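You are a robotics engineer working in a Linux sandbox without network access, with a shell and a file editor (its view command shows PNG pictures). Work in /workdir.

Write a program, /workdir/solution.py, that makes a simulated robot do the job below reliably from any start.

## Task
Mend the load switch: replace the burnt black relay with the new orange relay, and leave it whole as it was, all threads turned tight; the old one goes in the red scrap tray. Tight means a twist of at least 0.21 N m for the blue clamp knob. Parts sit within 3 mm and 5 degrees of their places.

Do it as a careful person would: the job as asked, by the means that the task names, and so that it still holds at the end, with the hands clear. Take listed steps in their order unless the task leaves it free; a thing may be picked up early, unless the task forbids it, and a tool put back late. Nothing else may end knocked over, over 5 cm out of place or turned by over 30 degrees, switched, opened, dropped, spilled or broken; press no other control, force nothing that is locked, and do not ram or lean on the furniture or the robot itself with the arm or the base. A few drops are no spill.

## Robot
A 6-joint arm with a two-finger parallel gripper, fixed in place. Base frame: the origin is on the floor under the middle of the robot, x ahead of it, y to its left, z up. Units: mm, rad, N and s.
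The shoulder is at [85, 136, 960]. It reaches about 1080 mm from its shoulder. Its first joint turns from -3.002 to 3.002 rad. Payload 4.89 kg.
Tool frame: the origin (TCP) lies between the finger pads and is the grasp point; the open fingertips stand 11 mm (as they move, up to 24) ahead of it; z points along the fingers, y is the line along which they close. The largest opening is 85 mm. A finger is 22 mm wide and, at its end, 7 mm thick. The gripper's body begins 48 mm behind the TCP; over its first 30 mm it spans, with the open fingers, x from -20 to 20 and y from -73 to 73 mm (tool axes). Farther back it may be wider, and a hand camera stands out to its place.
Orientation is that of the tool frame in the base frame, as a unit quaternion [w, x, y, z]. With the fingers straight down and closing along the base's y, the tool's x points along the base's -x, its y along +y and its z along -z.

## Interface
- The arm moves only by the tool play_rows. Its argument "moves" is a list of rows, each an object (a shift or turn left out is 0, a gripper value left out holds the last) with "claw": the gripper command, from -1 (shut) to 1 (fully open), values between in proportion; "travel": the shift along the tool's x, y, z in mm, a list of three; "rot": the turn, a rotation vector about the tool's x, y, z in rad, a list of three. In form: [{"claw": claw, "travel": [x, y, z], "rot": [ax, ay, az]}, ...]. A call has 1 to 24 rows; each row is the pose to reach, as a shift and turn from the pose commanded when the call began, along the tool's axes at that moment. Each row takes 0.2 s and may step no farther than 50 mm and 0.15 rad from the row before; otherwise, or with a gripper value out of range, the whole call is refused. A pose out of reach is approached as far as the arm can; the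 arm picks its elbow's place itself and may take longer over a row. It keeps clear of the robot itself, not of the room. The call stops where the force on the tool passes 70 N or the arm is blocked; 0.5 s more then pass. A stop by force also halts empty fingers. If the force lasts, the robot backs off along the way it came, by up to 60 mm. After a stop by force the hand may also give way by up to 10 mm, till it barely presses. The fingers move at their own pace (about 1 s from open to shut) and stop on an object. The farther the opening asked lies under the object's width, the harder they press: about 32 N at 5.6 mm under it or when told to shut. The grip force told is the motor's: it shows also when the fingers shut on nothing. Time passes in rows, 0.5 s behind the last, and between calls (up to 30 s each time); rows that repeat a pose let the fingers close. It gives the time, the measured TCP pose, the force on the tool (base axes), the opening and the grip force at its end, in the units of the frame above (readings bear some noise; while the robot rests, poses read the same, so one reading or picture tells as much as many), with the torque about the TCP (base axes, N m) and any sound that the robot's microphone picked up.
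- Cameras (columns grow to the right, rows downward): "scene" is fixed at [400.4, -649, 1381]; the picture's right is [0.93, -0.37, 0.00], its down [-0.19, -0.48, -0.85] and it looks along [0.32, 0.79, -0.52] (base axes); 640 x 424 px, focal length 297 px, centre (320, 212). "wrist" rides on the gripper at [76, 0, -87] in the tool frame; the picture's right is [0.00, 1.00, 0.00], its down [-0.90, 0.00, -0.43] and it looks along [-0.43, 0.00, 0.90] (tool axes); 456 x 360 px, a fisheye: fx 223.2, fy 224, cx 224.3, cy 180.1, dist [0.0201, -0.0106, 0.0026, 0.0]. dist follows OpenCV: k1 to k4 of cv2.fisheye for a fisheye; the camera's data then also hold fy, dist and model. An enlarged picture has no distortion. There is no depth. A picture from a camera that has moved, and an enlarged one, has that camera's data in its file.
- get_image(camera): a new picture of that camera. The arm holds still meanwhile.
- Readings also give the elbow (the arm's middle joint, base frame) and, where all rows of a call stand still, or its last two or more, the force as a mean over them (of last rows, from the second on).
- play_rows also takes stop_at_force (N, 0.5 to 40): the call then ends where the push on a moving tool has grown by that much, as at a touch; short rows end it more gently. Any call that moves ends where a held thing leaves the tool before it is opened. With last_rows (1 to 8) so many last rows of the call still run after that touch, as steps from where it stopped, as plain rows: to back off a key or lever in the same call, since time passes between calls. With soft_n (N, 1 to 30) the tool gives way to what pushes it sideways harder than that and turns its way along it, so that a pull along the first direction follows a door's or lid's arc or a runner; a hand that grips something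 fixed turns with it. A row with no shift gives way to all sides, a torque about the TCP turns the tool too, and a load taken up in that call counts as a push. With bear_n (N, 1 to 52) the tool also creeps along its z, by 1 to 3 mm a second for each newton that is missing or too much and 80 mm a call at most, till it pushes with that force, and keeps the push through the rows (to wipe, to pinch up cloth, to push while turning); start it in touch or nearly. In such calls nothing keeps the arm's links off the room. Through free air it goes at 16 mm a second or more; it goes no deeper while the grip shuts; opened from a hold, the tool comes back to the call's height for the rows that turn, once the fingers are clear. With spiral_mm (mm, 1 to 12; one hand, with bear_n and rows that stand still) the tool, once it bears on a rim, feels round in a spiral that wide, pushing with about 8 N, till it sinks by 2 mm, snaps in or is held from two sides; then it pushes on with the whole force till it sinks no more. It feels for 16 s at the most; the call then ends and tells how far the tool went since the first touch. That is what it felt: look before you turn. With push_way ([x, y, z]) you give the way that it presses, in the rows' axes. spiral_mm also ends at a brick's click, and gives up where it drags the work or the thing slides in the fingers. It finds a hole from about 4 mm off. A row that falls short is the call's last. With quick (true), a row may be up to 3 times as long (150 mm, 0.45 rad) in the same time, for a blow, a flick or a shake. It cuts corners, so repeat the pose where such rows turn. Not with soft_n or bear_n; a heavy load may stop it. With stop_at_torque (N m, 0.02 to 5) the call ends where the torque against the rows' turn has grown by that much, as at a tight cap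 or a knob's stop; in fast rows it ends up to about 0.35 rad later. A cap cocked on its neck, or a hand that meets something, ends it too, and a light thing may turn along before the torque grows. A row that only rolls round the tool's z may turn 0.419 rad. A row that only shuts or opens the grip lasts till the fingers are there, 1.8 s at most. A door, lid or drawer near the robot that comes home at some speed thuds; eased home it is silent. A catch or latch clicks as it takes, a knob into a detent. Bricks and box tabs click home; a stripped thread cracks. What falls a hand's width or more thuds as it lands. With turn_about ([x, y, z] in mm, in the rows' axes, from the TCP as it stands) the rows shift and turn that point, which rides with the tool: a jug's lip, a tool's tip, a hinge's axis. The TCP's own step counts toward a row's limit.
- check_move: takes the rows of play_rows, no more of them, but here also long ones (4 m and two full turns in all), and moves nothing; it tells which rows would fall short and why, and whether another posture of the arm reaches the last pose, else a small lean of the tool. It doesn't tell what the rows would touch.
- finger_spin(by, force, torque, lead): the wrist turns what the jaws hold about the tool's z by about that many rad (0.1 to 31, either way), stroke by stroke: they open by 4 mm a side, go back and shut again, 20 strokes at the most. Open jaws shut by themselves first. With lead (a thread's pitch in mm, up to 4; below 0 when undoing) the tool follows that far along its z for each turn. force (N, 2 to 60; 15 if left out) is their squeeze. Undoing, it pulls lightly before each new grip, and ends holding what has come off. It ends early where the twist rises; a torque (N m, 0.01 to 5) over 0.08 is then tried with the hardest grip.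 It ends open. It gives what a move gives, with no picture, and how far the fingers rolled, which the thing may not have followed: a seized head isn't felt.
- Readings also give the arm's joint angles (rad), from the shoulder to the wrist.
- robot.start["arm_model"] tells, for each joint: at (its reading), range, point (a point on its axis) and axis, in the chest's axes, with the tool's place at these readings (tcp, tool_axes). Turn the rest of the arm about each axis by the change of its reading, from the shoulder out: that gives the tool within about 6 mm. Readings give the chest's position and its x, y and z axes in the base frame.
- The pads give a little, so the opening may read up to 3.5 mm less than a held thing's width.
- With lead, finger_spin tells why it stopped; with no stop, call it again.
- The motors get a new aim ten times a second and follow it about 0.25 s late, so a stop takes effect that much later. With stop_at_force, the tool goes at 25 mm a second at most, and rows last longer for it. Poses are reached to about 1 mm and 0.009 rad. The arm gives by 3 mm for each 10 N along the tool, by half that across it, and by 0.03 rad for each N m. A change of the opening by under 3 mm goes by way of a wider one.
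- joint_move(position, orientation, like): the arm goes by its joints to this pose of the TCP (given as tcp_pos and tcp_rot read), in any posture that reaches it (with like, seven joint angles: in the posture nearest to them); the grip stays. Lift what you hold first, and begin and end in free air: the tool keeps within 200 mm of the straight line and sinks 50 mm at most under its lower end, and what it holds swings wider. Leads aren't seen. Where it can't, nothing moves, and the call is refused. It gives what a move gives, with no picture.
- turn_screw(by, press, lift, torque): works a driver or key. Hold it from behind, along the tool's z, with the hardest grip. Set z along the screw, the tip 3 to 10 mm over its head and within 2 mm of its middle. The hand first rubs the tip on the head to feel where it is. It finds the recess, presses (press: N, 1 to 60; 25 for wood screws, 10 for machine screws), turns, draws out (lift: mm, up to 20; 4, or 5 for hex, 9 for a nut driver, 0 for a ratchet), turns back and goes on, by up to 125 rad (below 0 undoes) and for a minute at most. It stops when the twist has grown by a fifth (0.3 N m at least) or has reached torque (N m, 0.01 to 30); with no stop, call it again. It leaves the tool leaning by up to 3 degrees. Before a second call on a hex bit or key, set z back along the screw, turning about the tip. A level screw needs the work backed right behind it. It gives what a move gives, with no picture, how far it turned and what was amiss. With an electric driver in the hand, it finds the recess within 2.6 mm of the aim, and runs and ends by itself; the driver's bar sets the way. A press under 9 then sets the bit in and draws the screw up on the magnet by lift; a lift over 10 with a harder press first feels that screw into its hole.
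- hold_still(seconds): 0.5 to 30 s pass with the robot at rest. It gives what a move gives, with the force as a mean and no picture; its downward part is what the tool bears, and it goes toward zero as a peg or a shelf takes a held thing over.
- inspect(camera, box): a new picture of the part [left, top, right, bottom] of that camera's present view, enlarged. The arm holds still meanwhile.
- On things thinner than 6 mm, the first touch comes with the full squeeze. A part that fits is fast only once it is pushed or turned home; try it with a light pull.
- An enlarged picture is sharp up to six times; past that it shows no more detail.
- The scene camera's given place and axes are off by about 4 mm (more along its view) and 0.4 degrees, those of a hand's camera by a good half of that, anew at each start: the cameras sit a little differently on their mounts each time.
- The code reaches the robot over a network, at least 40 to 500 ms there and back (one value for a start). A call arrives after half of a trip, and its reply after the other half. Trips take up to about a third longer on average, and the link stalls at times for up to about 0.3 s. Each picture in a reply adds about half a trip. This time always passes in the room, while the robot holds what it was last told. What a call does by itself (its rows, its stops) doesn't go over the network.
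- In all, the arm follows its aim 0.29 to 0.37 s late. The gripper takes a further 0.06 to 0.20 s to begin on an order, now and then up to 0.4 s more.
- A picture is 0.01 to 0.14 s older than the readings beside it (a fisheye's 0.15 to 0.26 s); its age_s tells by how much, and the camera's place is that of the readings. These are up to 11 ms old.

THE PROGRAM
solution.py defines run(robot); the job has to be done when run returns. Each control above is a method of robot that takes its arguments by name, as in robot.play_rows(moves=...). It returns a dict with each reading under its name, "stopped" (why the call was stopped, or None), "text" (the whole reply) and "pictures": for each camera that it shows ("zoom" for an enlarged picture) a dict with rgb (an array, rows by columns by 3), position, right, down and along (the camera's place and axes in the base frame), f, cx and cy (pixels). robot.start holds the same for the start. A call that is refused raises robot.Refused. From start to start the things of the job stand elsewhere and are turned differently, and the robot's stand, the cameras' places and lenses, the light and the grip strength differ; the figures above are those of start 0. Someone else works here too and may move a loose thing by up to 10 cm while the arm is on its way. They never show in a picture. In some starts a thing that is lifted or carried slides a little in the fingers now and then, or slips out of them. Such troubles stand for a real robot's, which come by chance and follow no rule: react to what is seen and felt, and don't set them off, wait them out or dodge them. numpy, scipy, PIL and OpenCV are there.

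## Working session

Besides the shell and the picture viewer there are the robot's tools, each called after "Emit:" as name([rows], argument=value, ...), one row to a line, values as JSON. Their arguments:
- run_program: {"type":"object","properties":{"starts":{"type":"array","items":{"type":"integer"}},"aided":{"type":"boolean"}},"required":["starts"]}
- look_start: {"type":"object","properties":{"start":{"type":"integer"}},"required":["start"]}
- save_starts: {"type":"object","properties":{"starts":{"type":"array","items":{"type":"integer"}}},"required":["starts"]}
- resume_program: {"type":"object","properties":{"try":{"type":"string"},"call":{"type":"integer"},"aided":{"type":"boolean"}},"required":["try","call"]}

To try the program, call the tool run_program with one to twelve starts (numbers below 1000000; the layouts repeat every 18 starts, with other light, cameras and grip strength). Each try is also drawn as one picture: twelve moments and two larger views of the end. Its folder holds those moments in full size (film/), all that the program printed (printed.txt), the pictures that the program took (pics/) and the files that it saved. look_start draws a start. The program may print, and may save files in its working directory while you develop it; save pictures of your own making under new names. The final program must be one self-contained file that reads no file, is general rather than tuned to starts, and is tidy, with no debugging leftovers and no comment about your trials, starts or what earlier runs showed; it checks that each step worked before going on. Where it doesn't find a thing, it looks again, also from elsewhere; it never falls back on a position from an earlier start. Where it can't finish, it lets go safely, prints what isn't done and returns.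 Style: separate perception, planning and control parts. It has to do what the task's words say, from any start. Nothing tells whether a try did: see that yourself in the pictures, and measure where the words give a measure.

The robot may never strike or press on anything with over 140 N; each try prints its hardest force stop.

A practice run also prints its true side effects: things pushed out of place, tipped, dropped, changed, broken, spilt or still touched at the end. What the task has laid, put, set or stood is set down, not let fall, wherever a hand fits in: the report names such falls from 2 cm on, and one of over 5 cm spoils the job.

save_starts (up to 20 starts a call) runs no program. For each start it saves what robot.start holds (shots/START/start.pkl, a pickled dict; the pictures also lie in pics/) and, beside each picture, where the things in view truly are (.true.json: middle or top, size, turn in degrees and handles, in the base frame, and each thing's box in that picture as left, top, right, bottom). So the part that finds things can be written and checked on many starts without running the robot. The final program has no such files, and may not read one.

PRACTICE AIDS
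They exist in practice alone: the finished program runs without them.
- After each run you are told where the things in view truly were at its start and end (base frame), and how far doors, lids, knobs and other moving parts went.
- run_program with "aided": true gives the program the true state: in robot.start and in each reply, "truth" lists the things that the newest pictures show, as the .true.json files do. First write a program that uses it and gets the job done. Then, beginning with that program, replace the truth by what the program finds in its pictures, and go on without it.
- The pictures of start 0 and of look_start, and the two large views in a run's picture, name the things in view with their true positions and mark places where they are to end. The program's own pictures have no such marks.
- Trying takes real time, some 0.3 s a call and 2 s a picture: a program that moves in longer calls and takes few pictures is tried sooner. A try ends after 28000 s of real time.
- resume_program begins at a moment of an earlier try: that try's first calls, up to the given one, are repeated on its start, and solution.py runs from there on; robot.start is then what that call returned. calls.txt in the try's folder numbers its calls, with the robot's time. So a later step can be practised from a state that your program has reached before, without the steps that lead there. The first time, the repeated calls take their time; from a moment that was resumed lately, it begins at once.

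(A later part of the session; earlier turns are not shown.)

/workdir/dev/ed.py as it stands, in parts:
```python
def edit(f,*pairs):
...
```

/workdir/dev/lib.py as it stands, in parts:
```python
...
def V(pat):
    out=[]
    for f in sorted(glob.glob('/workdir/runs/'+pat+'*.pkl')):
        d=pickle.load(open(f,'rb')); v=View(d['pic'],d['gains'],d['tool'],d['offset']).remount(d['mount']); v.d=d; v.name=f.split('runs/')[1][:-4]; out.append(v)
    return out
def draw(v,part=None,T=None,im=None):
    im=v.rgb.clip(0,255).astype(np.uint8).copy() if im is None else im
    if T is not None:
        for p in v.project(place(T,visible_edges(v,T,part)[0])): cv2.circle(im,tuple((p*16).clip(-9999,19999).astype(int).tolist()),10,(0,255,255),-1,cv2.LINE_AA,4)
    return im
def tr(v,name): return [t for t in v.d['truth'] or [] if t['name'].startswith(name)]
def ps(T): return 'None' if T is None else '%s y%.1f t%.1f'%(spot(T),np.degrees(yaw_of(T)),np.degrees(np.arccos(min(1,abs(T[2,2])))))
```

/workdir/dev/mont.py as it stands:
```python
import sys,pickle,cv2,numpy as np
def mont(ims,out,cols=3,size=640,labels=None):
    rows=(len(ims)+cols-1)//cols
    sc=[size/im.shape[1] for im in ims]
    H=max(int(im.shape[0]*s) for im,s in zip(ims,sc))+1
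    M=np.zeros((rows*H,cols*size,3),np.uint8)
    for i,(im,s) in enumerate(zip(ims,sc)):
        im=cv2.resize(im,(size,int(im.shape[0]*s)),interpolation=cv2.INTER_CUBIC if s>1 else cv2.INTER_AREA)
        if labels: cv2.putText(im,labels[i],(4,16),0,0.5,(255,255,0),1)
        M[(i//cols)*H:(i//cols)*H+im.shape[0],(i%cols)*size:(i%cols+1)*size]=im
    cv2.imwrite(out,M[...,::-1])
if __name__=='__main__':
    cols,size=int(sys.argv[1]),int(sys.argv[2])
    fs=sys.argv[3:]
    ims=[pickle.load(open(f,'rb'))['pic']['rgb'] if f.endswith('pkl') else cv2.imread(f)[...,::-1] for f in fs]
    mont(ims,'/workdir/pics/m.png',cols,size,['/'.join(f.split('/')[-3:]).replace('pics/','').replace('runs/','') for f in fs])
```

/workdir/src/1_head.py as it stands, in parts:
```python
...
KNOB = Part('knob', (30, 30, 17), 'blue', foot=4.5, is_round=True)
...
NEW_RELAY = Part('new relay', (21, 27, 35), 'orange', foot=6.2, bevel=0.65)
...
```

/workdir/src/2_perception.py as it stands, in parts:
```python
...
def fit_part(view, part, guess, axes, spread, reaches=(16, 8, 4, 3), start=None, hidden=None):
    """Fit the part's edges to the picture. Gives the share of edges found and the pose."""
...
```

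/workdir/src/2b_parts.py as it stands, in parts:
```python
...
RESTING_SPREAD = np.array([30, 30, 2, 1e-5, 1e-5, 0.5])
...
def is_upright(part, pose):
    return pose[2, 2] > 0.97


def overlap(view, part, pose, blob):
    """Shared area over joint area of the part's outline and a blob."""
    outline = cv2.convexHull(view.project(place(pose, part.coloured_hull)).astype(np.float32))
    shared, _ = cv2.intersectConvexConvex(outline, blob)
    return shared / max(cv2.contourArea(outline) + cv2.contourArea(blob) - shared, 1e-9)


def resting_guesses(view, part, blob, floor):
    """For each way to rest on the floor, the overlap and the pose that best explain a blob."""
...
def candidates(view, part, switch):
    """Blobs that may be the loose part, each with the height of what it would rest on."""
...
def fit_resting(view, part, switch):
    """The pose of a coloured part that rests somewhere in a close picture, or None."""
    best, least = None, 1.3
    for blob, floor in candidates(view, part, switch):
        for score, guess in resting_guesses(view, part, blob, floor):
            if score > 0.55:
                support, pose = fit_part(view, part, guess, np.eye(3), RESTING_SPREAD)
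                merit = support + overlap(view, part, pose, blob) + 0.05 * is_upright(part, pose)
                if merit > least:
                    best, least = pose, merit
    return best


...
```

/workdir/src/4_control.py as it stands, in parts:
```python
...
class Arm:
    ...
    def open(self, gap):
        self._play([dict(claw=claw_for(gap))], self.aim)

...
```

```bash
cd /workdir && cat src/5_job.py; cat dev/debug.py dev/build.sh dev/ed.py dev/lib.py
```

```text
# ======================================================================================
# The job
# ======================================================================================

WANTED_TWIST, LEAST_TWIST = 0.32, 0.25
KNOB_GAP = 41


class Job:
    def __init__(self, robot):
        self.robot = robot
        self.arm = Arm(robot)
        self.eye = Eye(robot, self.arm)
        self.reach = self.arm.reach
        self.switch = self.socket = self.room = None
        self.loose = {}
        self.held = self.grip = None

    # ---- Places ----------------------------------------------------------------------

    @property
    def bench(self):
        return BENCH_HEIGHT if self.switch is None else self.switch[2, 3]

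    @property
    def work_yaw(self):
        """The tool's heading for work on the switch: the fingers close across the bar."""
        yaw = yaw_of(self.switch)
        outward = self.reach.bearing(spot(self.switch))
        return yaw if abs(wrap(yaw - outward)) > 0.8 else yaw + np.pi

    def seat(self, part, height, x=0.0):
        """The part's pose on the switch with its underside at this height."""
        return self.switch @ frame((x, 0, height + part.height / 2))

    def clear_height(self, hang=FINGERTIP):
        """The tool's height at which it passes over the switch with what hangs below it."""
        if self.held:
            hang = max(hang, place(self.grip, self.held.hull)[:, 2].max())
        return self.bench + KNOB_SEAT + KNOB.height + 8 + hang

    def blocks(self, but=None):
        return switch_blocks(self.switch) + [(pose, part.size) for part, pose in self.loose.items()
                                             if part is not but]

    # ---- Moving about ----------------------------------------------------------------

    def rise(self):
        if self.arm.aim[2, 3] < self.clear_height() - 2:
            self.arm.move(at_height(self.arm.aim, self.clear_height()), step=20, rest=0)

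    def fly(self, goal, gap=None):
        """Go over everything to the pose, or to above it if it is a low one."""
        self.rise()
        self.arm.move(at_height(goal, max(goal[2, 3], self.clear_height())), gap=gap)

    def view_from(self, point, yaw, height, lean=(0, 0, 0)):
        """Take the hand camera over the point, as far as the arm reaches."""
        pose = swung(pointing_down((*point[:2], self.bench + height), yaw), point, lean)
        self.fly(self.reach.nearest(pose, self.clear_height() + 15), None if self.held else 85)

    def survey(self, point, turn=0.0):
        """A wide picture of the bench around the point, from the robot's side."""
        outward = self.reach.bearing(point)
        self.view_from(point + level((0, 0, 0), outward)[:3, 0] * 10, outward + np.pi + turn, 220)
        return self.eye.wide()

    def search(self, point):
        """Wide pictures from over the point and then from around it."""
        yield self.survey(point)
        yield self.survey(point, np.pi / 2)
        for shift in ((-170, 0, 0), (170, 0, 0)):
            yield self.survey(point + self.switch[:3, :3] @ shift)

    # ---- Finding things --------------------------------------------------------------

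    def find_switch(self):
        """Find the switch and calibrate the hand camera on its screws."""
        picture = next(iter(self.robot.get_image(camera='scene')['pictures'].values()))
        hints = switch_hints(View(picture, white_balance(picture['rgb'])))[:3]
        sweep = [(750 * np.cos(a), 750 * np.sin(a), 0) for a in (0, 0.45, 0.9, 1.35, -0.45, -0.9)]
        for point in hints + sweep:
            guess = spot_switch(self.survey(np.array([*point[:2], self.bench])), self.bench)
            if guess is not None:
                break
        else:
            raise Trouble('the switch is nowhere to be seen')
        self.switch, views = guess, []
        yaw, along = self.work_yaw, guess[:3, 0]
        toward_robot = wrap(self.reach.bearing(spot(guess)) + np.pi - yaw)
        for turn, shift, height, lean in ((np.pi, 0, 150, 0), (toward_robot, 50, 160, 0),
                                          (0, 60, 160, 0.35), (0, 0, 145, 0)):
            point = place(guess, (0, shift, 150))
            self.view_from(point, yaw + turn, height, along * lean)
            views.append(self.eye.zoom(place(guess, SCREWS)))
            guess = next((g for g in [spot_switch(views[0], self.bench)] if g is not None), guess)
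        self.switch, self.eye.mount_error = calibrate(views, guess)

    def watch_switch(self):
        """Update the switch's pose from where the hand is. Gives the picture."""
        for _ in range(3):
            view = self.eye.zoom(place(self.switch, SCREWS))
            pose = fit_switch(view, self.switch)
            if pose is not None:
                self.switch = pose
                return view
            back = self.arm.aim
            for wide in self.search(spot(self.switch)):
                found = spot_switch(wide, self.bench)
                if found is not None:
                    back = found @ inverse(self.switch) @ back
                    self.switch = at_height(found, self.bench)
                    break
            self.fly(back)
        raise Trouble('the switch cannot be made out')

    def over_switch(self, x=0.0):
        self.fly(pointing_down(place(self.switch, (x, 0, 0)), self.work_yaw),
                 None if self.held else 60)
        return self.watch_switch()

    def look_for(self, part):
        """Rough poses of a loose part, from one wide picture after another."""
        around = spot(self.loose.get(part, self.switch))
        for view in self.search(around):
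            if part is BAR:
                flat = level((*around[:2], self.bench + BAR.height / 2))
                found = [find_bar(view, flat, 150, np.pi / 2)]
            else:
                found = spot_part(view, part, self.switch)
            yield from (pose for pose in found[:2] if pose is not None)

    def look_at(self, part, pose):
        """The loose part's exact pose if it lies near the given one, else None."""
        view = self.eye.zoom(place(pose, part.hull), 20)
        return find_bar(view, pose, 12, 0.1) if part is BAR else fit_resting(view, part, self.switch)

    def gauge(self):
        """Check that the part is still held, and see how it sits in the fingers now."""
        part = self.held
        if self.arm.gap < min(part.size) - 5:
            raise Dropped(f'the {part.name} is not in the fingers')
        if part is not BURNT_RELAY:
            view = self.eye.zoom(place(self.arm.pose @ self.grip, part.hull), 14)
            grip = fit_held(view, part, self.grip, self.arm.gap)
            if grip is not None:
                self.grip = grip

    # ---- Taking and putting ----------------------------------------------------------

    def close_on(self, part, pose, tool):
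        """Come down to the tool pose with open fingers and grip the part."""
        width = width_across(part, pose, tool)
        self.arm.move(raised(tool, GRIP_DEPTH[part] + 8), step=25, gap=width + 1.5 * FINGER_ROOM)
        self.arm.settle(raised(tool, GRIP_DEPTH[part] + 8), 0.9)
        if self.arm.feel(tool, 3, 6) and self.arm.pose[2, 3] > tool[2, 3] + 3:
            raise Trouble(f'the fingers met something on the way to the {part.name}')
        if abs(self.arm.shut() - width) > 4:
            self.arm.open(width + 2 * FINGER_ROOM)
            raise Trouble(f'the fingers did not get the {part.name}')
        self.hold(part, pose)

    def hold(self, part, pose):
        self.held, self.grip = part, inverse(self.arm.pose) @ pose
        self.grip[1, 3] = 0
        self.loose.pop(part, None)

    def let_go(self):
        self.arm.open(self.arm.gap + 1.3 * FINGER_ROOM)
        self.held = self.grip = None

    def fetch(self, part):
        """Pick the loose part up from the bench, unless it is in the hand already."""
        if self.held is part:
            return
        known = [self.loose[part]] if part in self.loose else []
        for source in (known, self.look_for(part)):
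            for pose in source:
                for _ in range(3):
                    tool = plan_grasp(part, pose, self.reach, self.blocks(part), self.work_yaw - 0.6,
                                      self.clear_height(40))
                    self.fly(tool, 60)
                    seen = self.look_at(part, pose)
                    if seen is None:
                        break
                    moved, pose = length(spot(seen) - spot(pose)), seen
                    self.loose[part] = pose
                    if moved < 12:
                        self.close_on(part, pose, plan_grasp(
                            part, pose, self.reach, self.blocks(part), yaw_of(tool),
                            self.clear_height(40)))
                        return
        raise Trouble(f'the {part.name} is nowhere to be seen')

    def set_down(self, target):
        """Carry the held part to the target and let go once it stands there."""
        part = self.held
        self.fly(tool_for(part, target, self.grip, yaw_of(target)))
        self.gauge()
        tool = tool_for(part, target, self.grip, yaw_of(target))
        self.arm.move(raised(tool, 45), step=25, rest=0)
        touched = self.arm.feel(raised(tool, 8), 5) or self.arm.feel(raised(tool, -8), 1.5, 3)
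        if not touched or self.arm.pose[2, 3] > tool[2, 3] + 12:
            raise Trouble(f'the {part.name} found no firm place')
        self.loose[part] = at_height(self.arm.pose @ self.grip, target[2, 3])
        self.let_go()

    def look_round(self):
        """Map the bare bench and note where the new relay stands."""
        view = self.survey(spot(self.switch))
        self.room = bare_bench(view, self.switch)
        for pose in spot_part(view, NEW_RELAY, self.switch)[:1]:
            self.loose[NEW_RELAY] = pose

    def parking(self, part):
        """A free place for the part; the one for the knob leaves room for the bar."""
        blocks = self.blocks(part)
        if part is KNOB and BAR not in self.loose:
            blocks.append((self.parking(BAR), BAR.size))
        liked = place(self.switch, (0 if part is BAR else -60, -90, 0))
        return plan_parking(part, self.switch, self.room, blocks, self.reach, self.work_yaw,
                            self.clear_height(40), liked)

    def insert(self, seat, entry, push):
        """Lower the held part into its seat; entry is how far above that it meets its guides."""
        part = self.held
        self.gauge()
        tool = tool_for(part, seat, self.grip, self.work_yaw)
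        self.arm.move(raised(tool, entry + 14), step=15, rest=0)
        touched = self.arm.feel(raised(tool, entry + 3), 3)
        if not touched:
            self.arm.settle(raised(tool, entry + 3))
            self.arm.feel(raised(tool, -4), 1.2)
        if self.arm.pose[2, 3] > tool[2, 3] + 2.5:
            self.arm.bear(push, spiral=4)
        if push > 10:
            self.arm.bear(push)
        if self.arm.pose[2, 3] > tool[2, 3] + 2.5:
            raise Trouble(f'the {part.name} does not go into its place')

    # ---- The knob's thread -----------------------------------------------------------

    def knob_stroke(self, way, height, **options):
        """Take a fresh grip on the knob, whose underside is at this height, and turn it.

        Gives the angle turned and whether a stop ended it."""
        wanted = grasp_from_above(KNOB, self.seat(KNOB, height), 0)[2, 3]
        self.arm.open(KNOB_GAP)
        self.arm.roll(-way * self.arm.roll_room(-way), self.arm.aim[2, 3] - wanted)
        self.arm.settle(pointing_down((*self.switch[:2, 3], wanted), yaw_of(self.arm.aim)), 0.9)
        if not 26 < self.arm.shut() < 32:
            raise Trouble('the knob is not on its stud')
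        before, angle = self.arm.angles[-1], way * self.arm.roll_room(way)
        stopped = self.arm.roll(angle, angle / (2 * np.pi) * THREAD_PITCH, **options)
        return abs(self.arm.angles[-1] - before), stopped

    def straddle_knob(self, height):
        """Bring the open fingers down on both sides of the knob on its stud."""
        tool = grasp_from_above(KNOB, self.seat(KNOB, height), self.work_yaw)
        self.arm.move(raised(tool, 20), gap=KNOB_GAP)
        self.arm.settle(raised(tool, 20))
        if self.arm.feel(tool, 3, 6):
            raise Trouble('the fingers met something on the way to the knob')

    def knob_is_caught(self):
        """Pull lightly on the gripped knob; one that is off its thread comes up."""
        start = self.arm.aim
        caught = self.arm.feel(raised(start, 4), 1, 4)
        if caught:
            self.arm.move(at_height(self.arm.aim, start[2, 3]), rest=0)
        return caught

    def unscrew_knob(self):
        self.over_switch()
        height = KNOB_SEAT
        self.straddle_knob(height)
        for _ in range(14):
            angle, _ = self.knob_stroke(-1, min(height, THREAD_START))
            height += angle / (2 * np.pi) * THREAD_PITCH
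            if height > THREAD_START - 1 and not self.knob_is_caught():
                self.hold(KNOB, self.seat(KNOB, min(height, THREAD_START + 1) + 4))
                return
        raise Trouble('the knob does not come off')

    def tighten_knob(self):
        height = THREAD_START - 0.7
        self.over_switch()
        self.straddle_knob(height)
        for _ in range(14):
            angle, stopped = self.knob_stroke(1, max(height, KNOB_SEAT), stop_at_torque=0.12)
            height -= angle / (2 * np.pi) * THREAD_PITCH
            if stopped and self.final_turns():
                break
        else:
            raise Trouble('the knob does not get tight')
        self.arm.open(KNOB_GAP)

    def final_turns(self):
        """Turn the gripped knob in small steps to the wanted twist. False if it needs a new grip."""
        for _ in range(12):
            twist = self.arm.twist()
            if twist >= WANTED_TWIST:
                return True
            step = float(np.clip((WANTED_TWIST - twist) / 0.35, 0.1, 0.35))
            if self.arm.roll_room(1) < step:
                return False
            self.arm.roll(step, row=0.1)
        return False

    # ---- The steps -------------------------------------------------------------------

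    def remove_knob(self):
        if KNOB in self.loose:
            return
        self.look_round()
        target = self.parking(KNOB)
        if not self.held:
            self.unscrew_knob()
        self.set_down(target)

    def remove_bar(self):
        if BAR in self.loose:
            return
        self.look_round()
        target = self.parking(BAR)
        if not self.held:
            self.over_switch()
            seat = self.seat(BAR, BAR_SEAT)
            self.close_on(BAR, seat, grasp_from_above(BAR, seat, self.work_yaw))
            if self.arm.feel(raised(self.arm.aim, STUD_TOP - BAR_SEAT + 3), 3, 10):
                raise Trouble('the clamp bar sticks on its posts')
        self.set_down(target)

    def scrap_burnt_relay(self):
        if not self.held:
            orange = socket_colours(self.over_switch(20), self.switch)
            self.socket = SOCKETS[orange.argmin()]
            seat = self.seat(BURNT_RELAY, HOUSING[2], self.socket)
            self.close_on(BURNT_RELAY, seat, grasp_from_above(BURNT_RELAY, seat, self.work_yaw))
            if self.arm.feel(raised(self.arm.aim, 15), 2, 25):
                raise Trouble('the burnt relay sticks in its socket')
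        self.fly(pointing_down(place(self.switch, (130, -30, 0)), self.work_yaw))
        tray = red_tray(self.eye.wide(), self.switch)
        self.set_down(plan_scrapping(tray, self.reach, self.work_yaw, self.clear_height()))

    def fit_new_relay(self):
        self.fetch(NEW_RELAY)
        self.over_switch(self.socket)
        self.insert(self.seat(NEW_RELAY, HOUSING[2], self.socket), 7, 18)
        self.let_go()

    def fit_bar(self):
        self.fetch(BAR)
        self.over_switch()
        self.insert(self.seat(BAR, BAR_SEAT), STUD_TOP - BAR_SEAT, 8)
        self.let_go()

    def fit_knob(self):
        self.fetch(KNOB)
        self.over_switch()
        self.insert(self.seat(KNOB, THREAD_START), STUD_TOP - THREAD_START, 6)
        angle = min(self.arm.roll_room(1), 4.5)
        self.arm.orbit(spot(self.switch), angle, angle / (2 * np.pi) * THREAD_PITCH + 0.5)
        if not self.knob_is_caught():
            raise Trouble('the knob does not catch its thread')
        self.let_go()

    def back_off(self):
        """Come up from whatever the hand was at, opening it unless it carries a part."""
        if not self.held:
            self.arm.open(self.arm.gap + 1.3 * FINGER_ROOM)
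        self.rise()

    def attempt(self, step):
        for tries_left in (2, 1, 0):
            try:
                return step()
            except Trouble as trouble:
                print(f'{step.__name__}: {trouble}')
                if isinstance(trouble, Dropped):
                    self.loose[self.held] = self.arm.pose @ self.grip
                    self.held = self.grip = None
                    self.back_off()
                    self.eye.wide()
                    self.survey(spot(self.switch))
                    raise
                self.back_off()
                if not tries_left:
                    raise

    def mend(self):
        steps = [self.find_switch, self.remove_knob, self.remove_bar, self.scrap_burnt_relay,
                 self.fit_new_relay, self.fit_bar, self.fit_knob, self.tighten_knob]
        for index, step in enumerate(steps):
            try:
                self.attempt(step)
            except Trouble:
                print('Not done:', ', '.join(s.__name__.replace('_', ' ') for s in steps[index:]))
                break
        self.over_switch()


def run(robot):
    Job(robot).mend()


# ---- dev only ----
import pickle as _pk, traceback as _tb
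np.set_printoptions(precision=1, suppress=True, linewidth=200)
_L = dict(job=None, n=0, calls=0, f=None)
def _log(*a):
    if _L['f'] is None: _L['f'] = open('log.txt', 'w')
    print(*a, file=_L['f'], flush=True)
def _uv(p):
    j = _L['job']
    return np.asarray(p) if j.switch is None else place(inverse(j.switch), p)
def _ps(T):
    if T is None: return 'None'
    return '%s y%.1f t%.1f' % (spot(T), np.degrees(yaw_of(T)), np.degrees(np.arccos(min(1, abs(T[2, 2])))))
_play0 = Arm._play
def _play(self, rows, end, **o):
    _L['calls'] += 1
    if _L['calls'] > 700: raise SystemError('too many calls')
    try: return _play0(self, rows, end, **o)
    finally:
        r = self.reply; m = inverse(end) @ self.pose
        _log('  %6.1f %s n%d' % (r['clock'], '>'.join([f.name for f in _tb.extract_stack()[:-1] if f.name[0] != '_'][-2:]), len(rows)), _uv(spot(self.pose)), 'y%.0f' % np.degrees(yaw_of(self.pose)), 'e', spot(m), 'F', self.force, 'M%.2f' % r['moment'][2], 'g', r['finger_gap'], r.get('heard') or '', (r['stopped'] or '').replace('the force on the tool changed by as much as was asked', 'TOUCH').split('; the commanded pose')[0][:200], [l for l in r['text'].split('\n') if l.split(':')[0] not in ('clock', 'tcp_pos', 'tcp_rot', 'force', 'moment', 'finger_gap', 'gripper_force', 'joint angles', 'elbow', 'chest position', 'chest axes', 'stopped', 'heard')] if 'bear_n' in o else '')
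Arm._play = _play
_view0 = Eye._view
def _view(self, reply):
    v = _view0(self, reply); j = _L['job']; _L['n'] += 1
    who = [f.name for f in _tb.extract_stack()[:-1] if f.name[0] != '_' and f.name not in ('zoom', 'wide')][-1]
    name = 'v%03d_%s' % (_L['n'], who)
    _pk.dump(dict(pic=next(iter(reply['pictures'].values())), tool=v.tool, offset=np.median(self.offsets, 0), gains=self.gains, mount=self.mount_error, switch=j.switch, held=j.held and j.held.name, grip=j.grip, truth=reply.get('truth'), gap=j.arm.gap), open(name + '.pkl', 'wb'))
    _log(name, [(t['name'][:7], t.get('centre'), t.get('yaw'), t.get('tilt')) for t in reply.get('truth') or [] if 'centre' in t and who in ('gauge', 'look_at') and length((np.array(t['centre']) - spot(v.tool))[:2]) < 20])
    return v
Eye._view = _view
def _wrap(name, show):
    f = globals()[name]
    def g(*a, **k):
        r = f(*a, **k); _log('   ', name, show(r, *a)); return r
    globals()[name] = g
_wrap('calibrate', lambda r, *a: (_ps(r[0]), r[1] * [1, 1, 1, 1e3, 1e3, 1e3]))
_wrap('fit_switch', lambda r, *a: _ps(r))
_wrap('fit_resting', lambda r, *a: _ps(r))
_wrap('find_bar', lambda r, *a: _ps(r))
_wrap('fit_held', lambda r, v, p, g, gap: (_ps(g), '->', _ps(r), 'world', r is not None and _ps(v.tool @ r)))
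_tw0 = Arm.twist
def _tw(self):
    t = _tw0(self); _log('    twist %.2f' % t); return t
Arm.twist = _tw
_at0 = Job.attempt
def _at(self, step, *a):
    _L['job'] = self; _log('==', step.__name__); return _at0(self, step, *a)
Job.attempt = _at
_run0 = run
def run(robot):
    try: _run0(robot)
    except Exception: print(_tb.format_exc()[-900:])
    print('END t', _L['job'].arm.reply['clock'], 'calls', _L['calls'], 'pics', _L['n'])
#!/bin/sh
cd /workdir; cat src/1_head.py src/2_perception.py src/2b_parts.py src/3_planning.py src/4_control.py src/5_job.py > solution.py
[ "$1" = dbg ] && cat dev/debug.py >> solution.py
python3 -m py_compile solution.py && wc -l solution.py
def edit(f,*pairs):
    p='/workdir/src/'+f; s=open(p).read()
    for a,b in zip(pairs[::2],pairs[1::2]):
        if isinstance(a,tuple):
            i=s.index(a[0]); j=s.index(a[1],i) if a[1] else len(s); s=s[:i]+b+s[j:]
        else:
            assert s.count(a)==1,(f,a,s.count(a)); s=s.replace(a,b)
    open(p,'w').write(s)
import sys,time,glob,pickle,json; sys.path.insert(0,'/workdir/dev')
exec(''.join(open('/workdir/src/'+f).read() for f in('1_head.py','2_perception.py','2b_parts.py','3_planning.py')))
from mont import mont
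np.set_printoptions(precision=2,suppress=True,linewidth=170)
def V(pat):
    out=[]
    for f in sorted(glob.glob('/workdir/runs/'+pat+'*.pkl')):
        d=pickle.load(open(f,'rb')); v=View(d['pic'],d['gains'],d['tool'],d['offset']).remount(d['mount']); v.d=d; v.name=f.split('runs/')[1][:-4]; out.append(v)
    return out
def draw(v,part=None,T=None,im=None):
    im=v.rgb.clip(0,255).astype(np.uint8).copy() if im is None else im
    if T is not None:
        for p in v.project(place(T,visible_edges(v,T,part)[0])): cv2.circle(im,tuple((p*16).clip(-9999,19999).astype(int).tolist()),10,(0,255,255),-1,cv2.LINE_AA,4)
    return im
def tr(v,name): return [t for t in v.d['truth'] or [] if t['name'].startswith(name)]
def ps(T): return 'None' if T is None else '%s y%.1f t%.1f'%(spot(T),np.degrees(yaw_of(T)),np.degrees(np.arccos(min(1,abs(T[2,2])))))
```

```bash
cd /workdir; ls runs shots; nproc; free -g
```

```text
runs:
002_start1
003_start4
004_start4
005_start4
006_start4
007_start4
008_start4
009_start4
010_start4
011_start0
011_start1
011_start11
011_start12
011_start13
011_start15
011_start2
011_start3
011_start5
011_start6
011_start7
011_start9
012_start12
013_start0

shots:
0
1
10
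11
12
13
14
15
16
17
2
3
4
5
6
7
8
9
2
               total        used        free      shared  buff/cache   available
Mem:               3           0           3           0           0           3
Swap:              0           0           0
```

```bash
cd /workdir && cat > dev/t4.py <<'EOF'
exec(open('/workdir/dev/lib.py').read())
v=V('013_start0/v014')[0]; sw=v.d['switch']; part=NEW_RELAY
ims=[]
for blob,floor in candidates(v,part,sw):
    for score,guess in resting_guesses(v,part,blob,floor):
        s,p=fit_part(v,part,guess,np.eye(3),RESTING_SPREAD)
        print(round(score,2),round(s,2),round(overlap(v,part,p,blob),2),ps(p),p[2,2]); ims.append(draw(v,part,p))
from PIL import Image
Image.fromarray(np.hstack([cv2.resize(i,(380,380)) for i in ims[:4]])).save('pics/m.png')
print(tr(v,'new'), [t['name'] for t in v.d['truth']])
EOF
python3 dev/t4.py
```

```text
0.98 0.85 0.99 [266.97 649.13 816.46] y-1.9 t0.0 0.9999999999999868
0.93 0.75 0.92 [261.53 646.   808.99] y178.1 t90.0 1.899651905023326e-09
0.93 0.66 0.95 [260.27 652.59 802.5 ] y-149.9 t90.0 1.8769232377983717e-08
0.93 1.0 0.99 [266.9  649.13 821.89] y-1.9 t0.0 -0.999999999999998
[] ['clamp bar', 'orange relay', 'orange relay', 'orange relay', 'orange relay', 'blue clamp knob', 'burnt black relay', 'red scrap tray', 'blue spares tray', 'load switch', 'module programming jig', 'jig turn catch', 'spare radio module with the orange sticker', 'black module tray', 'jig clamp', 'spare radio module with the blue sticker']
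```

View /workdir/pics/m.png

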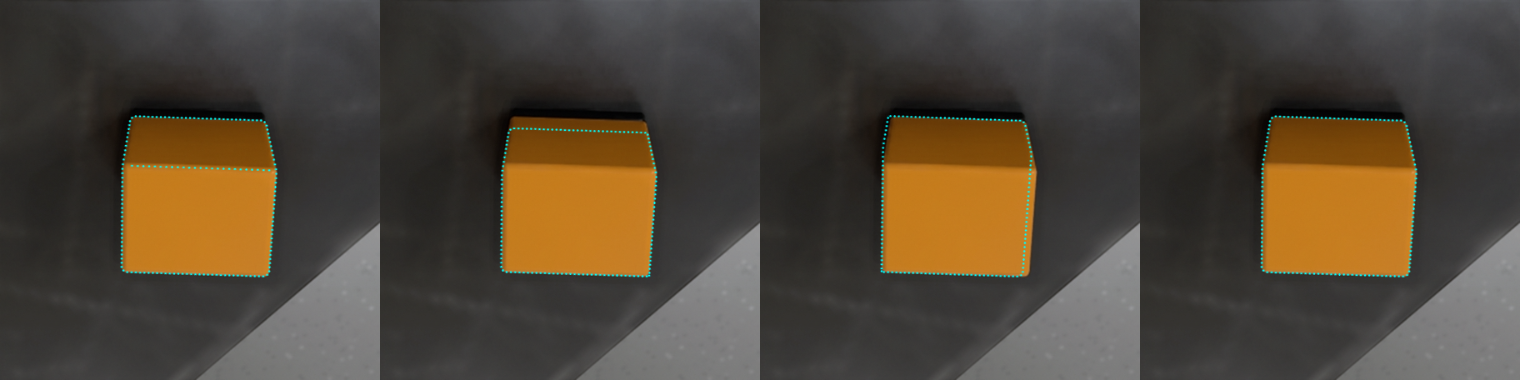

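```bash
cd /workdir && cat > /tmp/e.py <<'EOF'
exec(open('/workdir/dev/ed.py').read())
edit('2b_parts.py',
"""                merit = support + overlap(view, part, pose, blob) + 0.05 * is_upright(part, pose)
""","""                merit = (0.5 * support + 2 * overlap(view, part, pose, blob)
                         + 0.05 * is_upright(part, pose) - 0.04 * abs(pose[2, 3] - guess[2, 3]))
""",
"best, least = None, 1.3","best, least = None, 1.75")
EOF
python3 /tmp/e.py && cat > dev/t4.py <<'EOF'
exec(open('/workdir/dev/lib.py').read())
for v in V('013_start0/v*look_at'):
    print(v.name,[ps(fit_resting(v,p,v.d['switch'])) for p in (NEW_RELAY,KNOB)])
EOF
python3 dev/t4.py; dev/build.sh dbg
```

```text
013_start0/v014_look_at ['[266.97 649.13 816.46] y-1.9 t0.0', 'None']
013_start0/v017_look_at ['None', 'None']
013_start0/v020_look_at ['None', '[376.85 568.39 808.33] y49.3 t0.0']
1494 solution.py
```

Emit:
run_program(starts=[1,12,7], aided=true)

```text
start 1: the program ran to its end; ended at 455 s after 221 calls; force stops 0; side effects: none; picture: runs/014_start1/film.png
truly, at the start (base frame, mm): clamp bar middle [633.0, 520.0, 874.0], turned -45.0 degrees; orange relay middle [593.0, 559.0, 852.0], turned -45.0 degrees; orange relay middle [617.0, 536.0, 852.0], turned -45.0 degrees; orange relay middle [378.0, 621.0, 817.0], turned -122.0 degrees; orange relay middle [672.0, 480.0, 852.0], turned -45.0 degrees; blue clamp knob middle [633.0, 520.0, 887.0], turned -45.0 degrees; burnt black relay middle [649.0, 503.0, 852.0], turned -45.0 degrees; red scrap tray top [795.0, 357.0, 804.0], turned -45.0 degrees; blue spares tray middle [477.0, 675.0, 805.0], turned -45.0 degrees; load switch middle [633.0, 520.0, 845.0], turned -45.0 degrees;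 spare radio module with the yellow sticker middle [681.0, 660.0, 807.0], turned -48.0 degrees
truly, at the end (base frame, mm): clamp bar middle [632.0, 518.0, 874.0], turned -46.0 degrees; orange relay middle [594.0, 559.0, 851.0], turned -46.0 degrees; orange relay middle [617.0, 535.0, 852.0], turned -46.0 degrees; orange relay middle [648.0, 502.0, 852.0], turned -46.0 degrees; orange relay middle [671.0, 479.0, 852.0], turned -46.0 degrees; blue clamp knob middle [633.0, 519.0, 887.0], turned -51.0 degrees; burnt black relay middle [791.0, 362.0, 821.0], turned -46.0 degrees; red scrap tray top [796.0, 357.0, 804.0], turned -45.0 degrees; load switch middle [633.0, 519.0, 845.0], turned -46.0 degrees; spare radio module with the yellow sticker middle [681.0, 660.0, 807.0], turned -48.0 degrees; tester contact arm middle [817.0, 596.0, 834.0], turned to -40.0 degrees (shut -40.0, open 0.0); spare radio module with the orange sticker middle [716.0, 691.0, 807.0], turned -44.0 degrees; black module tray middle [714.0, 693.0, 804.0], turned -45.0 degrees; coin cell tester middle [827.0, 573.0, 811.0], turned -45.0 degrees; blue spares tray middle [477.0, 675.0, 805.0], turned -45.0 degrees; red scrap tray middle [796.0, 357.0, 805.0], turned -45.0 degrees
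truly, parts that move: START key slides from 0 (shut) to 2 (open) mm: -0 at the start, -0 to -0 on the way, -0 at the end; tester contact arm turns from -40 (shut) to 0 (open) degrees: -40 at the start, -40 to -40 on the way, -40 at the end; jig turn catch turns from 0 (shut) to 90 (open) degrees: 90 at the start, 90 to 90 on the way, 90 at the end; jig clamp turns from 0 (shut) to 105 (open) degrees: 105 at the start, 105 to 105 on the way, 105 at the end
END t 454.7 calls 168 pics 24

start 12: the program ran to its end; ended at 742 s after 442 calls; force stops 0; side effects: none; picture: runs/014_start12/film.png
truly, at the start (base frame, mm): clamp bar middle [703.0, 591.0, 874.0], turned -45.0 degrees; orange relay middle [664.0, 630.0, 852.0], turned -45.0 degrees; orange relay middle [687.0, 607.0, 852.0], turned -45.0 degrees; orange relay middle [589.0, 566.0, 817.0], turned 3.0 degrees; orange relay middle [743.0, 551.0, 852.0], turned -45.0 degrees; blue clamp knob middle [703.0, 591.0, 887.0], turned -45.0 degrees; burnt black relay middle [720.0, 574.0, 852.0], turned -45.0 degrees; red scrap tray top [866.0, 428.0, 804.0], turned -45.0 degrees
truly, at the end (base frame, mm): clamp bar middle [703.0, 590.0, 874.0], turned -51.0 degrees; orange relay middle [668.0, 635.0, 851.0], turned -50.0 degrees; orange relay middle [689.0, 609.0, 852.0], turned -51.0 degrees; orange relay middle [718.0, 574.0, 852.0], turned 130.0 degrees; orange relay middle [739.0, 548.0, 851.0], turned -51.0 degrees; blue clamp knob middle [703.0, 591.0, 887.0], turned -96.0 degrees; burnt black relay middle [833.0, 431.0, 821.0], turned -45.0 degrees; red scrap tray top [866.0, 428.0, 804.0], turned -45.0 degrees; load switch middle [703.0, 591.0, 845.0], turned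 -51.0 degrees; spare radio module with the yellow sticker middle [751.0, 731.0, 807.0], turned -48.0 degrees; tester contact arm middle [887.0, 667.0, 834.0], turned to -40.0 degrees (shut -40.0, open 0.0); spare radio module with the orange sticker middle [787.0, 762.0, 807.0], turned -44.0 degrees; black module tray middle [785.0, 764.0, 804.0], turned -45.0 degrees; coin cell tester middle [898.0, 644.0, 811.0], turned -45.0 degrees; blue spares tray middle [548.0, 746.0, 805.0], turned -45.0 degrees; red scrap tray middle [866.0, 428.0, 805.0], turned -45.0 degrees
truly, parts that move: tester contact arm turns from -40 (shut) to 0 (open) degrees: -40 at the start, -40 to -40 on the way, -40 at the end; START key slides from 0 (shut) to 2 (open) mm: -0 at the start, -0 to -0 on the way, -0 at the end
fit_bar: the fingers met something on the way to the clamp bar
END t 741.4 calls 234 pics 27

start 7: the program ran to its end; ended at 471 s after 241 calls; force stops 0; side effects: none; picture: runs/014_start7/film.png
truly, at the start (base frame, mm): clamp bar middle [562.0, 590.0, 874.0], turned -45.0 degrees; orange relay middle [523.0, 630.0, 852.0], turned -45.0 degrees; orange relay middle [546.0, 607.0, 852.0], turned -45.0 degrees; orange relay middle [489.0, 706.0, 817.0], turned 61.0 degrees; orange relay middle [602.0, 551.0, 852.0], turned -45.0 degrees; blue clamp knob middle [562.0, 590.0, 887.0], turned -45.0 degrees; burnt black relay middle [578.0, 574.0, 852.0], turned -45.0 degrees; red scrap tray top [725.0, 428.0, 804.0], turned -45.0 degrees
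truly, at the end (base frame, mm): clamp bar middle [561.0, 589.0, 874.0], turned -47.0 degrees; orange relay middle [523.0, 630.0, 851.0], turned -46.0 degrees; orange relay middle [545.0, 606.0, 852.0], turned -46.0 degrees; orange relay middle [577.0, 573.0, 852.0], turned 134.0 degrees; orange relay middle [600.0, 549.0, 852.0], turned -46.0 degrees; blue clamp knob middle [561.0, 590.0, 887.0], turned -53.0 degrees; burnt black relay middle [723.0, 433.0, 821.0], turned -45.0 degrees; red scrap tray top [725.0, 428.0, 804.0], turned -45.0 degrees; load switch middle [561.0, 590.0, 845.0], turned -46.0 degrees; spare radio module with the yellow sticker middle [610.0, 730.0, 807.0], turned -48.0 degrees; tester contact arm middle [746.0, 667.0, 834.0], turned to -40.0 degrees (shut -40.0, open 0.0); spare radio module with the orange sticker middle [646.0, 762.0, 807.0], turned -44.0 degrees; black module tray middle [643.0, 764.0, 804.0], turned -45.0 degrees; coin cell tester middle [757.0, 643.0, 811.0], turned -45.0 degrees; blue spares tray middle [407.0, 746.0, 805.0], turned -45.0 degrees; red scrap tray middle [725.0, 428.0, 805.0], turned -45.0 degrees
truly, parts that move: tester contact arm turns from -40 (shut) to 0 (open) degrees: -40 at the start, -40 to -40 on the way, -40 at the end; jig turn catch turns from 0 (shut) to 90 (open) degrees: 90 at the start, 90 to 90 on the way, 90 at the end
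END t 470.8 calls 176 pics 24
```

```bash
cd /workdir; sed -n '/== fit_knob/,$p' runs/014_start1/log.txt | cut -c1-210
```

```text
== fit_knob
   263.6 rise>move n2 [  0.1   1.  126.7] y-45 e [ 0.1 -1.   0.8] F [-0.4  0.2  0.2] M-0.04 g 29.8   
   265.9 fly>move n7 [-126.5  -92.5  127.4] y-75 e [ 1.4 -0.5  0.1] F [ 0.2  0.4 -0.4] M0.02 g 60.6   
v020_look_at [('blue cl', [477.0, 545.0, 808.0], 23.0, 0)]
    fit_resting [477.  544.7 809.8] y57.9 t0.0
   268.7 close_on>move n6 [-126.1  -91.3   50.5] y-75 e [ 0.9 -1.7 -1. ] F [0.  0.4 0.1] M-0.01 g 43.4   
   270.3 close_on>settle n3 [-127.5  -92.2   49.8] y-75 e [ 0.1 -0.3 -0.3] F [ 0.5 -0.2  0.1] M-0.02 g 43.4   
   272.9 close_on>feel n8 [-128.3  -92.8   28. ] y-75 e [-0.3  0.7 -0. ] F [0.9 0.5 0.2] M-0.02 g 43.4   
   274.8 close_on>shut n2 [-128.3  -92.8   28. ] y-75 e [-0.4  0.6 -0. ] F [ 0.5 -0.3 -0.4] M0.02 g 29.3   
   277.0 rise>move n6 [-129.1  -91.4  131.9] y-75 e [-1.7 -0.1 -0.8] F [-1.1 -0.6  0.2] M-0.03 g 29.3   
   279.3 fly>move n7 [ -0.9   2.  130. ] y-45 e [-0.9 -2.   1.1] F [-0.4  0.8 -1. ] M-0.01 g 29.3   
v021_watch_switch []
    fit_switch [632.7 519.3 800.3] y-45.3 t0.0
v022_gauge [('clamp b', [633.0, 519.0, 874.0], -45.0, 0), ('blue cl', [633.0, 521.0, 911.0], 54.0, 1), ('load sw', [633.0, 520.0, 845.0], -45.0, 0)]
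    fit_held ('[ 0.4  0.  18.5] y-132.8 t0.4', '->', '[-0.3 -0.  19.8] y-132.8 t0.7', 'world', '[632.7 521.4 911. ] y87.7 t1.0')
   281.5 insert>move n1 [ -1.3   1.5 131.8] y-45 e [-1.4 -1.4  1.5] F [-0.2 -0.1  0.2] M0.00 g 29.3   
   283.2 insert>feel n4 [ -1.6   0.8 121.2] y-45 e [-1.7 -0.6  1.1] F [0.2 0.2 0. ] M-0.03 g 29.3   
   284.8 insert>settle n3 [  0.3  -0.6 122. ] y-45 e [0.2 0.8 0.3] F [-0.6  0.2  0.2] M-0.02 g 29.3   
   286.4 insert>settle n3 [  0.6   0.6 122.9] y-45 e [ 0.5 -0.4 -0.6] F [-0.3  0.5  0.3] M0.02 g 29.3   
   289.2 insert>feel n11 [ -0.2   0.2 113.1] y-45 e [-0.2 -0.  -3.8] F [-1.  -0.6  0. ] M0.01 g 29.3  stopped in row 10: TOUCH 
   293.8 fit_knob>orbit n18 [ -0.1  -0.4 112.7] y-174 e [ 0.5  0.  -0.2] F [-1.5  3.2 -0.8] M0.03 g 29.3   
   298.4 fit_knob>orbit n18 [ -0.2   0.1 112.3] y57 e [ 0.3  0.  -0.4] F [-1.   2.6 -1.2] M0.02 g 29.3   
   300.0 knob_is_caught>feel n5 [ -0.2   0.2 112.3] y57 e [0.4 0.1 3.6] F [-1.1  1.4 -1. ] M0.02 g 29.3  stopped in row 4: TOUCH 
   301.4 knob_is_caught>move n1 [ -0.2   0.1 112.3] y57 e [-0.1 -0.1 -0.4] F [-2.3  2.2 -1.2] M0.02 g 29.3   
   303.2 let_go>open n1 [  0.5  -0.3 111.3] y57 e [-0.6  0.5  0.6] F [-0.3 -0.1 -0.9] M-0.03 g 41.1   
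== tighten_knob
   304.3 rise>move n1 [  0.2  -0.4 127. ] y57 e [-0.7  0.2  0.5] F [-0.5  0.4  0.1] M0.02 g 41.1   
   308.7 fly>move n17 [ -0.1  -0.4 126.9] y-174 e [ 0.4 -0.3  0.6] F [-0.2  0.3 -0.4] M-0.03 g 60.2   
   313.4 fly>move n19 [  0.9  -0.7 127.1] y-45 e [0.9 0.7 0.4] F [-0.1 -0.2  0. ] M-0.05 g 60.2   
v023_watch_switch []
    fit_switch [632.5 519.2 800.3] y-45.2 t0.0
   315.6 straddle_knob>move n3 [  0.8  -0.6 130.4] y-45 e [0.8 0.6 0.9] F [-0.7  1.6  0.5] M0.00 g 41.3   
   317.1 straddle_knob>settle n3 [  0.7  -0.7 130.3] y-45 e [0.7 0.7 1. ] F [ 0.  -0.1 -0.6] M-0.06 g 41.3   
   318.6 straddle_knob>settle n3 [ -0.3  -0.3 131.5] y-45 e [-0.3  0.3 -0.2] F [ 0.5 -0.3  0.5] M-0.01 g 41.3   
   321.0 straddle_knob>feel n7 [ -0.2   0.2 112.1] y-45 e [-0.2 -0.2 -0.8] F [-0.3 -1.3 -0.7] M0.00 g 41.3   
   322.2 knob_stroke>open n1 [ -0.2   0.2 112.2] y-45 e [-0.2 -0.2 -0.9] F [ 0.9  0.5 -0.5] M0.01 g 41.3   
   324.0 knob_stroke>roll n4 [ -0.2   0.4 111.8] y16 e [ 0.2 -0.4 -0.5] F [-0.3 -0.6 -0.2] M-0.02 g 41.3   
   325.5 knob_stroke>settle n3 [ -0.2   0.4 111.9] y16 e [ 0.3 -0.4 -0.6] F [-0.4  0.6  0.2] M0.01 g 41.3   
   327.5 knob_stroke>shut n2 [ -0.2  -0.5 112.2] y16 e [-0.5  0.  -0.9] F [0.4 0.6 1. ] M0.04 g 29.6   
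   331.6 knob_stroke>roll n16 [  0.1  -0.7 111.1] y49 e [-0.7  0.1 -0.7] F [ 0.4 -3.4  1.3] M0.02 g 29.6   
   333.2 knob_stroke>open n1 [  0.1   0.3 111. ] y49 e [ 0.3  0.1 -0.6] F [ 0.  -0.8 -0.1] M0.02 g 41.7   
   337.4 knob_stroke>roll n16 [ -0.    0.3 111. ] y16 e [ 0.2 -0.2 -0.6] F [-0.2  1.8  0.1] M0.01 g 41.7   
   339.4 knob_stroke>shut n2 [ -0.    0.3 111.1] y16 e [ 0.2 -0.2 -0.7] F [-0.2  0.2  0. ] M0.02 g 29.6   
   343.6 knob_stroke>roll n16 [  0.3   0.1 110.3] y49 e [ 0.1  0.3 -0.8] F [-0.2  0.7  2.4] M0.03 g 29.6   
   345.3 knob_stroke>open n1 [  0.1   0.3 109.3] y49 e [0.3 0.1 0.2] F [ 0.3  0.3 -0.1] M-0.01 g 40.9   
   349.5 knob_stroke>roll n16 [  0.4   0.3 109.6] y16 e [ 0.4  0.2 -0.1] F [0.4 0.1 0.1] M0.00 g 40.9   
   351.5 knob_stroke>shut n2 [  0.2   0.5 109.8] y16 e [ 0.5 -0.1 -0.3] F [0.2 1.  0.1] M0.03 g 28.2   
   355.7 knob_stroke>roll n16 [  0.    0.4 109. ] y49 e [ 0.4  0.1 -0.4] F [-0.2  0.5  0.1] M0.05 g 27.9   
   357.3 knob_stroke>open n1 [  0.    0.4 109. ] y49 e [ 0.4  0.1 -0.4] F [ 0.3  0.3 -0.2] M0.00 g 40.6   
   361.5 knob_stroke>roll n16 [  0.2   0.2 108.4] y16 e [0.3 0.1 0.2] F [-0.8 -0.2 -0.2] M-0.01 g 40.6   
   363.4 knob_stroke>shut n2 [  0.    0.2 108.5] y16 e [ 0.2 -0.1  0.1] F [0.1 0.3 0.3] M0.01 g 29.1   
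   367.6 knob_stroke>roll n16 [ -0.    0.3 107.5] y49 e [ 0.3 -0.   0.1] F [-0.2 -0.3  0. ] M0.01 g 29.1   
   369.1 knob_stroke>open n1 [  0.    0.4 107.5] y49 e [0.4 0.1 0.1] F [ 0.4 -0.6  0.6] M0.00 g 41.5   
   373.3 knob_stroke>roll n16 [ -0.3   0.1 107.9] y16 e [-0.  -0.3 -0.3] F [0.  0.2 0.2] M-0.01 g 41.5   
   374.9 knob_stroke>settle n3 [ -0.4   0.2 107.9] y16 e [ 0.  -0.4 -0.3] F [-0.2  0.3 -0.8] M-0.01 g 41.5   
   376.4 knob_stroke>settle n3 [ -0.4   0.2 107.9] y16 e [ 0.  -0.4 -0.3] F [ 0.1  0.1 -0.1] M0.03 g 41.5   
   378.4 knob_stroke>shut n2 [ -0.    0.  108.1] y16 e [-0.  -0.  -0.5] F [-0.7  0.3  1.7] M0.01 g 29.8   
   382.6 knob_stroke>roll n16 [  0.1  -0.1 107.3] y49 e [-0.1  0.1 -0.6] F [-0.6  0.4  0.2] M0.03 g 29.8   
   384.8 knob_stroke>open n1 [  0.1  -0.1 107.3] y49 e [-0.1  0.1 -0.6] F [-0.6 -0.8  0.3] M0.03 g 41.0   
   389.0 knob_stroke>roll n16 [  0.5  -0.4 107.2] y16 e [-0.1  0.7 -0.5] F [-0.4 -0.3 -0.7] M0.02 g 41.0   
   390.9 knob_stroke>shut n2 [ -0.1   0.1 106.4] y16 e [ 0.  -0.1  0.3] F [0.4 2.9 0.7] M0.00 g 29.1   
   394.6 knob_stroke>roll n16 [  0.5   0.1 105.6] y102 e [0.  0.5 0.2] F [1.1 0.2 0.3] M-0.05 g 29.1 pop stopped in row 15: the torque grew by the amount asked 
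    twist 0.01
   401.9 final_turns>roll n5 [  0.5   0.1 105.6] y84 e [0. 0. 0.] F [-1.8  0.2  1.6] M0.17 g 29.1 snap  
    twist 0.14
   409.3 final_turns>roll n5 [  0.3  -0.1 105.5] y64 e [-0.1 -0.2  0.1] F [ 0.6 -0.3 -0.6] M0.07 g 29.1   
    twist 0.07
   416.2 knob_stroke>open n1 [  0.3  -0.1 105.7] y64 e [-0.1 -0.2 -0.1] F [-0.5 -0.1 -1. ] M0.00 g 40.6   
   420.2 knob_stroke>roll n15 [  0.6  -0.2 106.3] y16 e [-0.2  0.3 -0.3] F [ 0.2 -0.5  0.5] M0.00 g 40.6   
   421.9 knob_stroke>shut n2 [ -0.    0.3 106.5] y16 e [-0.1 -0.5 -0.5] F [0.5 4.8 0.1] M0.15 g 29.3   
   423.0 knob_stroke>roll n16 [  0.1   0.4 106.5] y15 e [ 0.4 -0.3 -1.4] F [-0.3  1.   1. ] M0.03 g 28.3 pop stopped in row 2: the torque grew by the amount asked 
    twist 0.17
   430.3 final_turns>roll n5 [ -0.    0.3 106.4] y-4 e [-0.2  0.   0.1] F [-1.8  3.3  1.3] M0.07 g 28.2 pop  
    twist 0.16
   437.7 final_turns>roll n5 [  0.2   0.2 106.4] y-24 e [-0.   0.2  0.1] F [-0.4  0.1  0.8] M0.64 g 28.2   
    twist 0.28
   444.5 final_turns>roll n3 [  0.2  -0.1 106.4] y-30 e [-0.1  0.3 -0. ] F [ 1.4 -0.1 -0.2] M0.63 g 28.2 snap  
    twist 0.33
   451.5 tighten_knob>open n1 [  0.3  -0.1 106.4] y-31 e [-0.   0.4 -0. ] F [ 0.3  0.1 -0.1] M0.02 g 40.8 pop  
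   452.9 rise>move n2 [  1.3   0.1 127.2] y-31 e [ 1.  -0.   0.3] F [ 0.2  0.6 -0.1] M-0.01 g 40.8   
   454.7 fly>move n4 [  1.2  -0.2 127.8] y-45 e [ 1.2  0.2 -0.3] F [ 0.2 -0.3 -0.3] M0.01 g 59.9   
v024_watch_switch []
    fit_switch [632.5 518.5 800.3] y-46.0 t0.0
```

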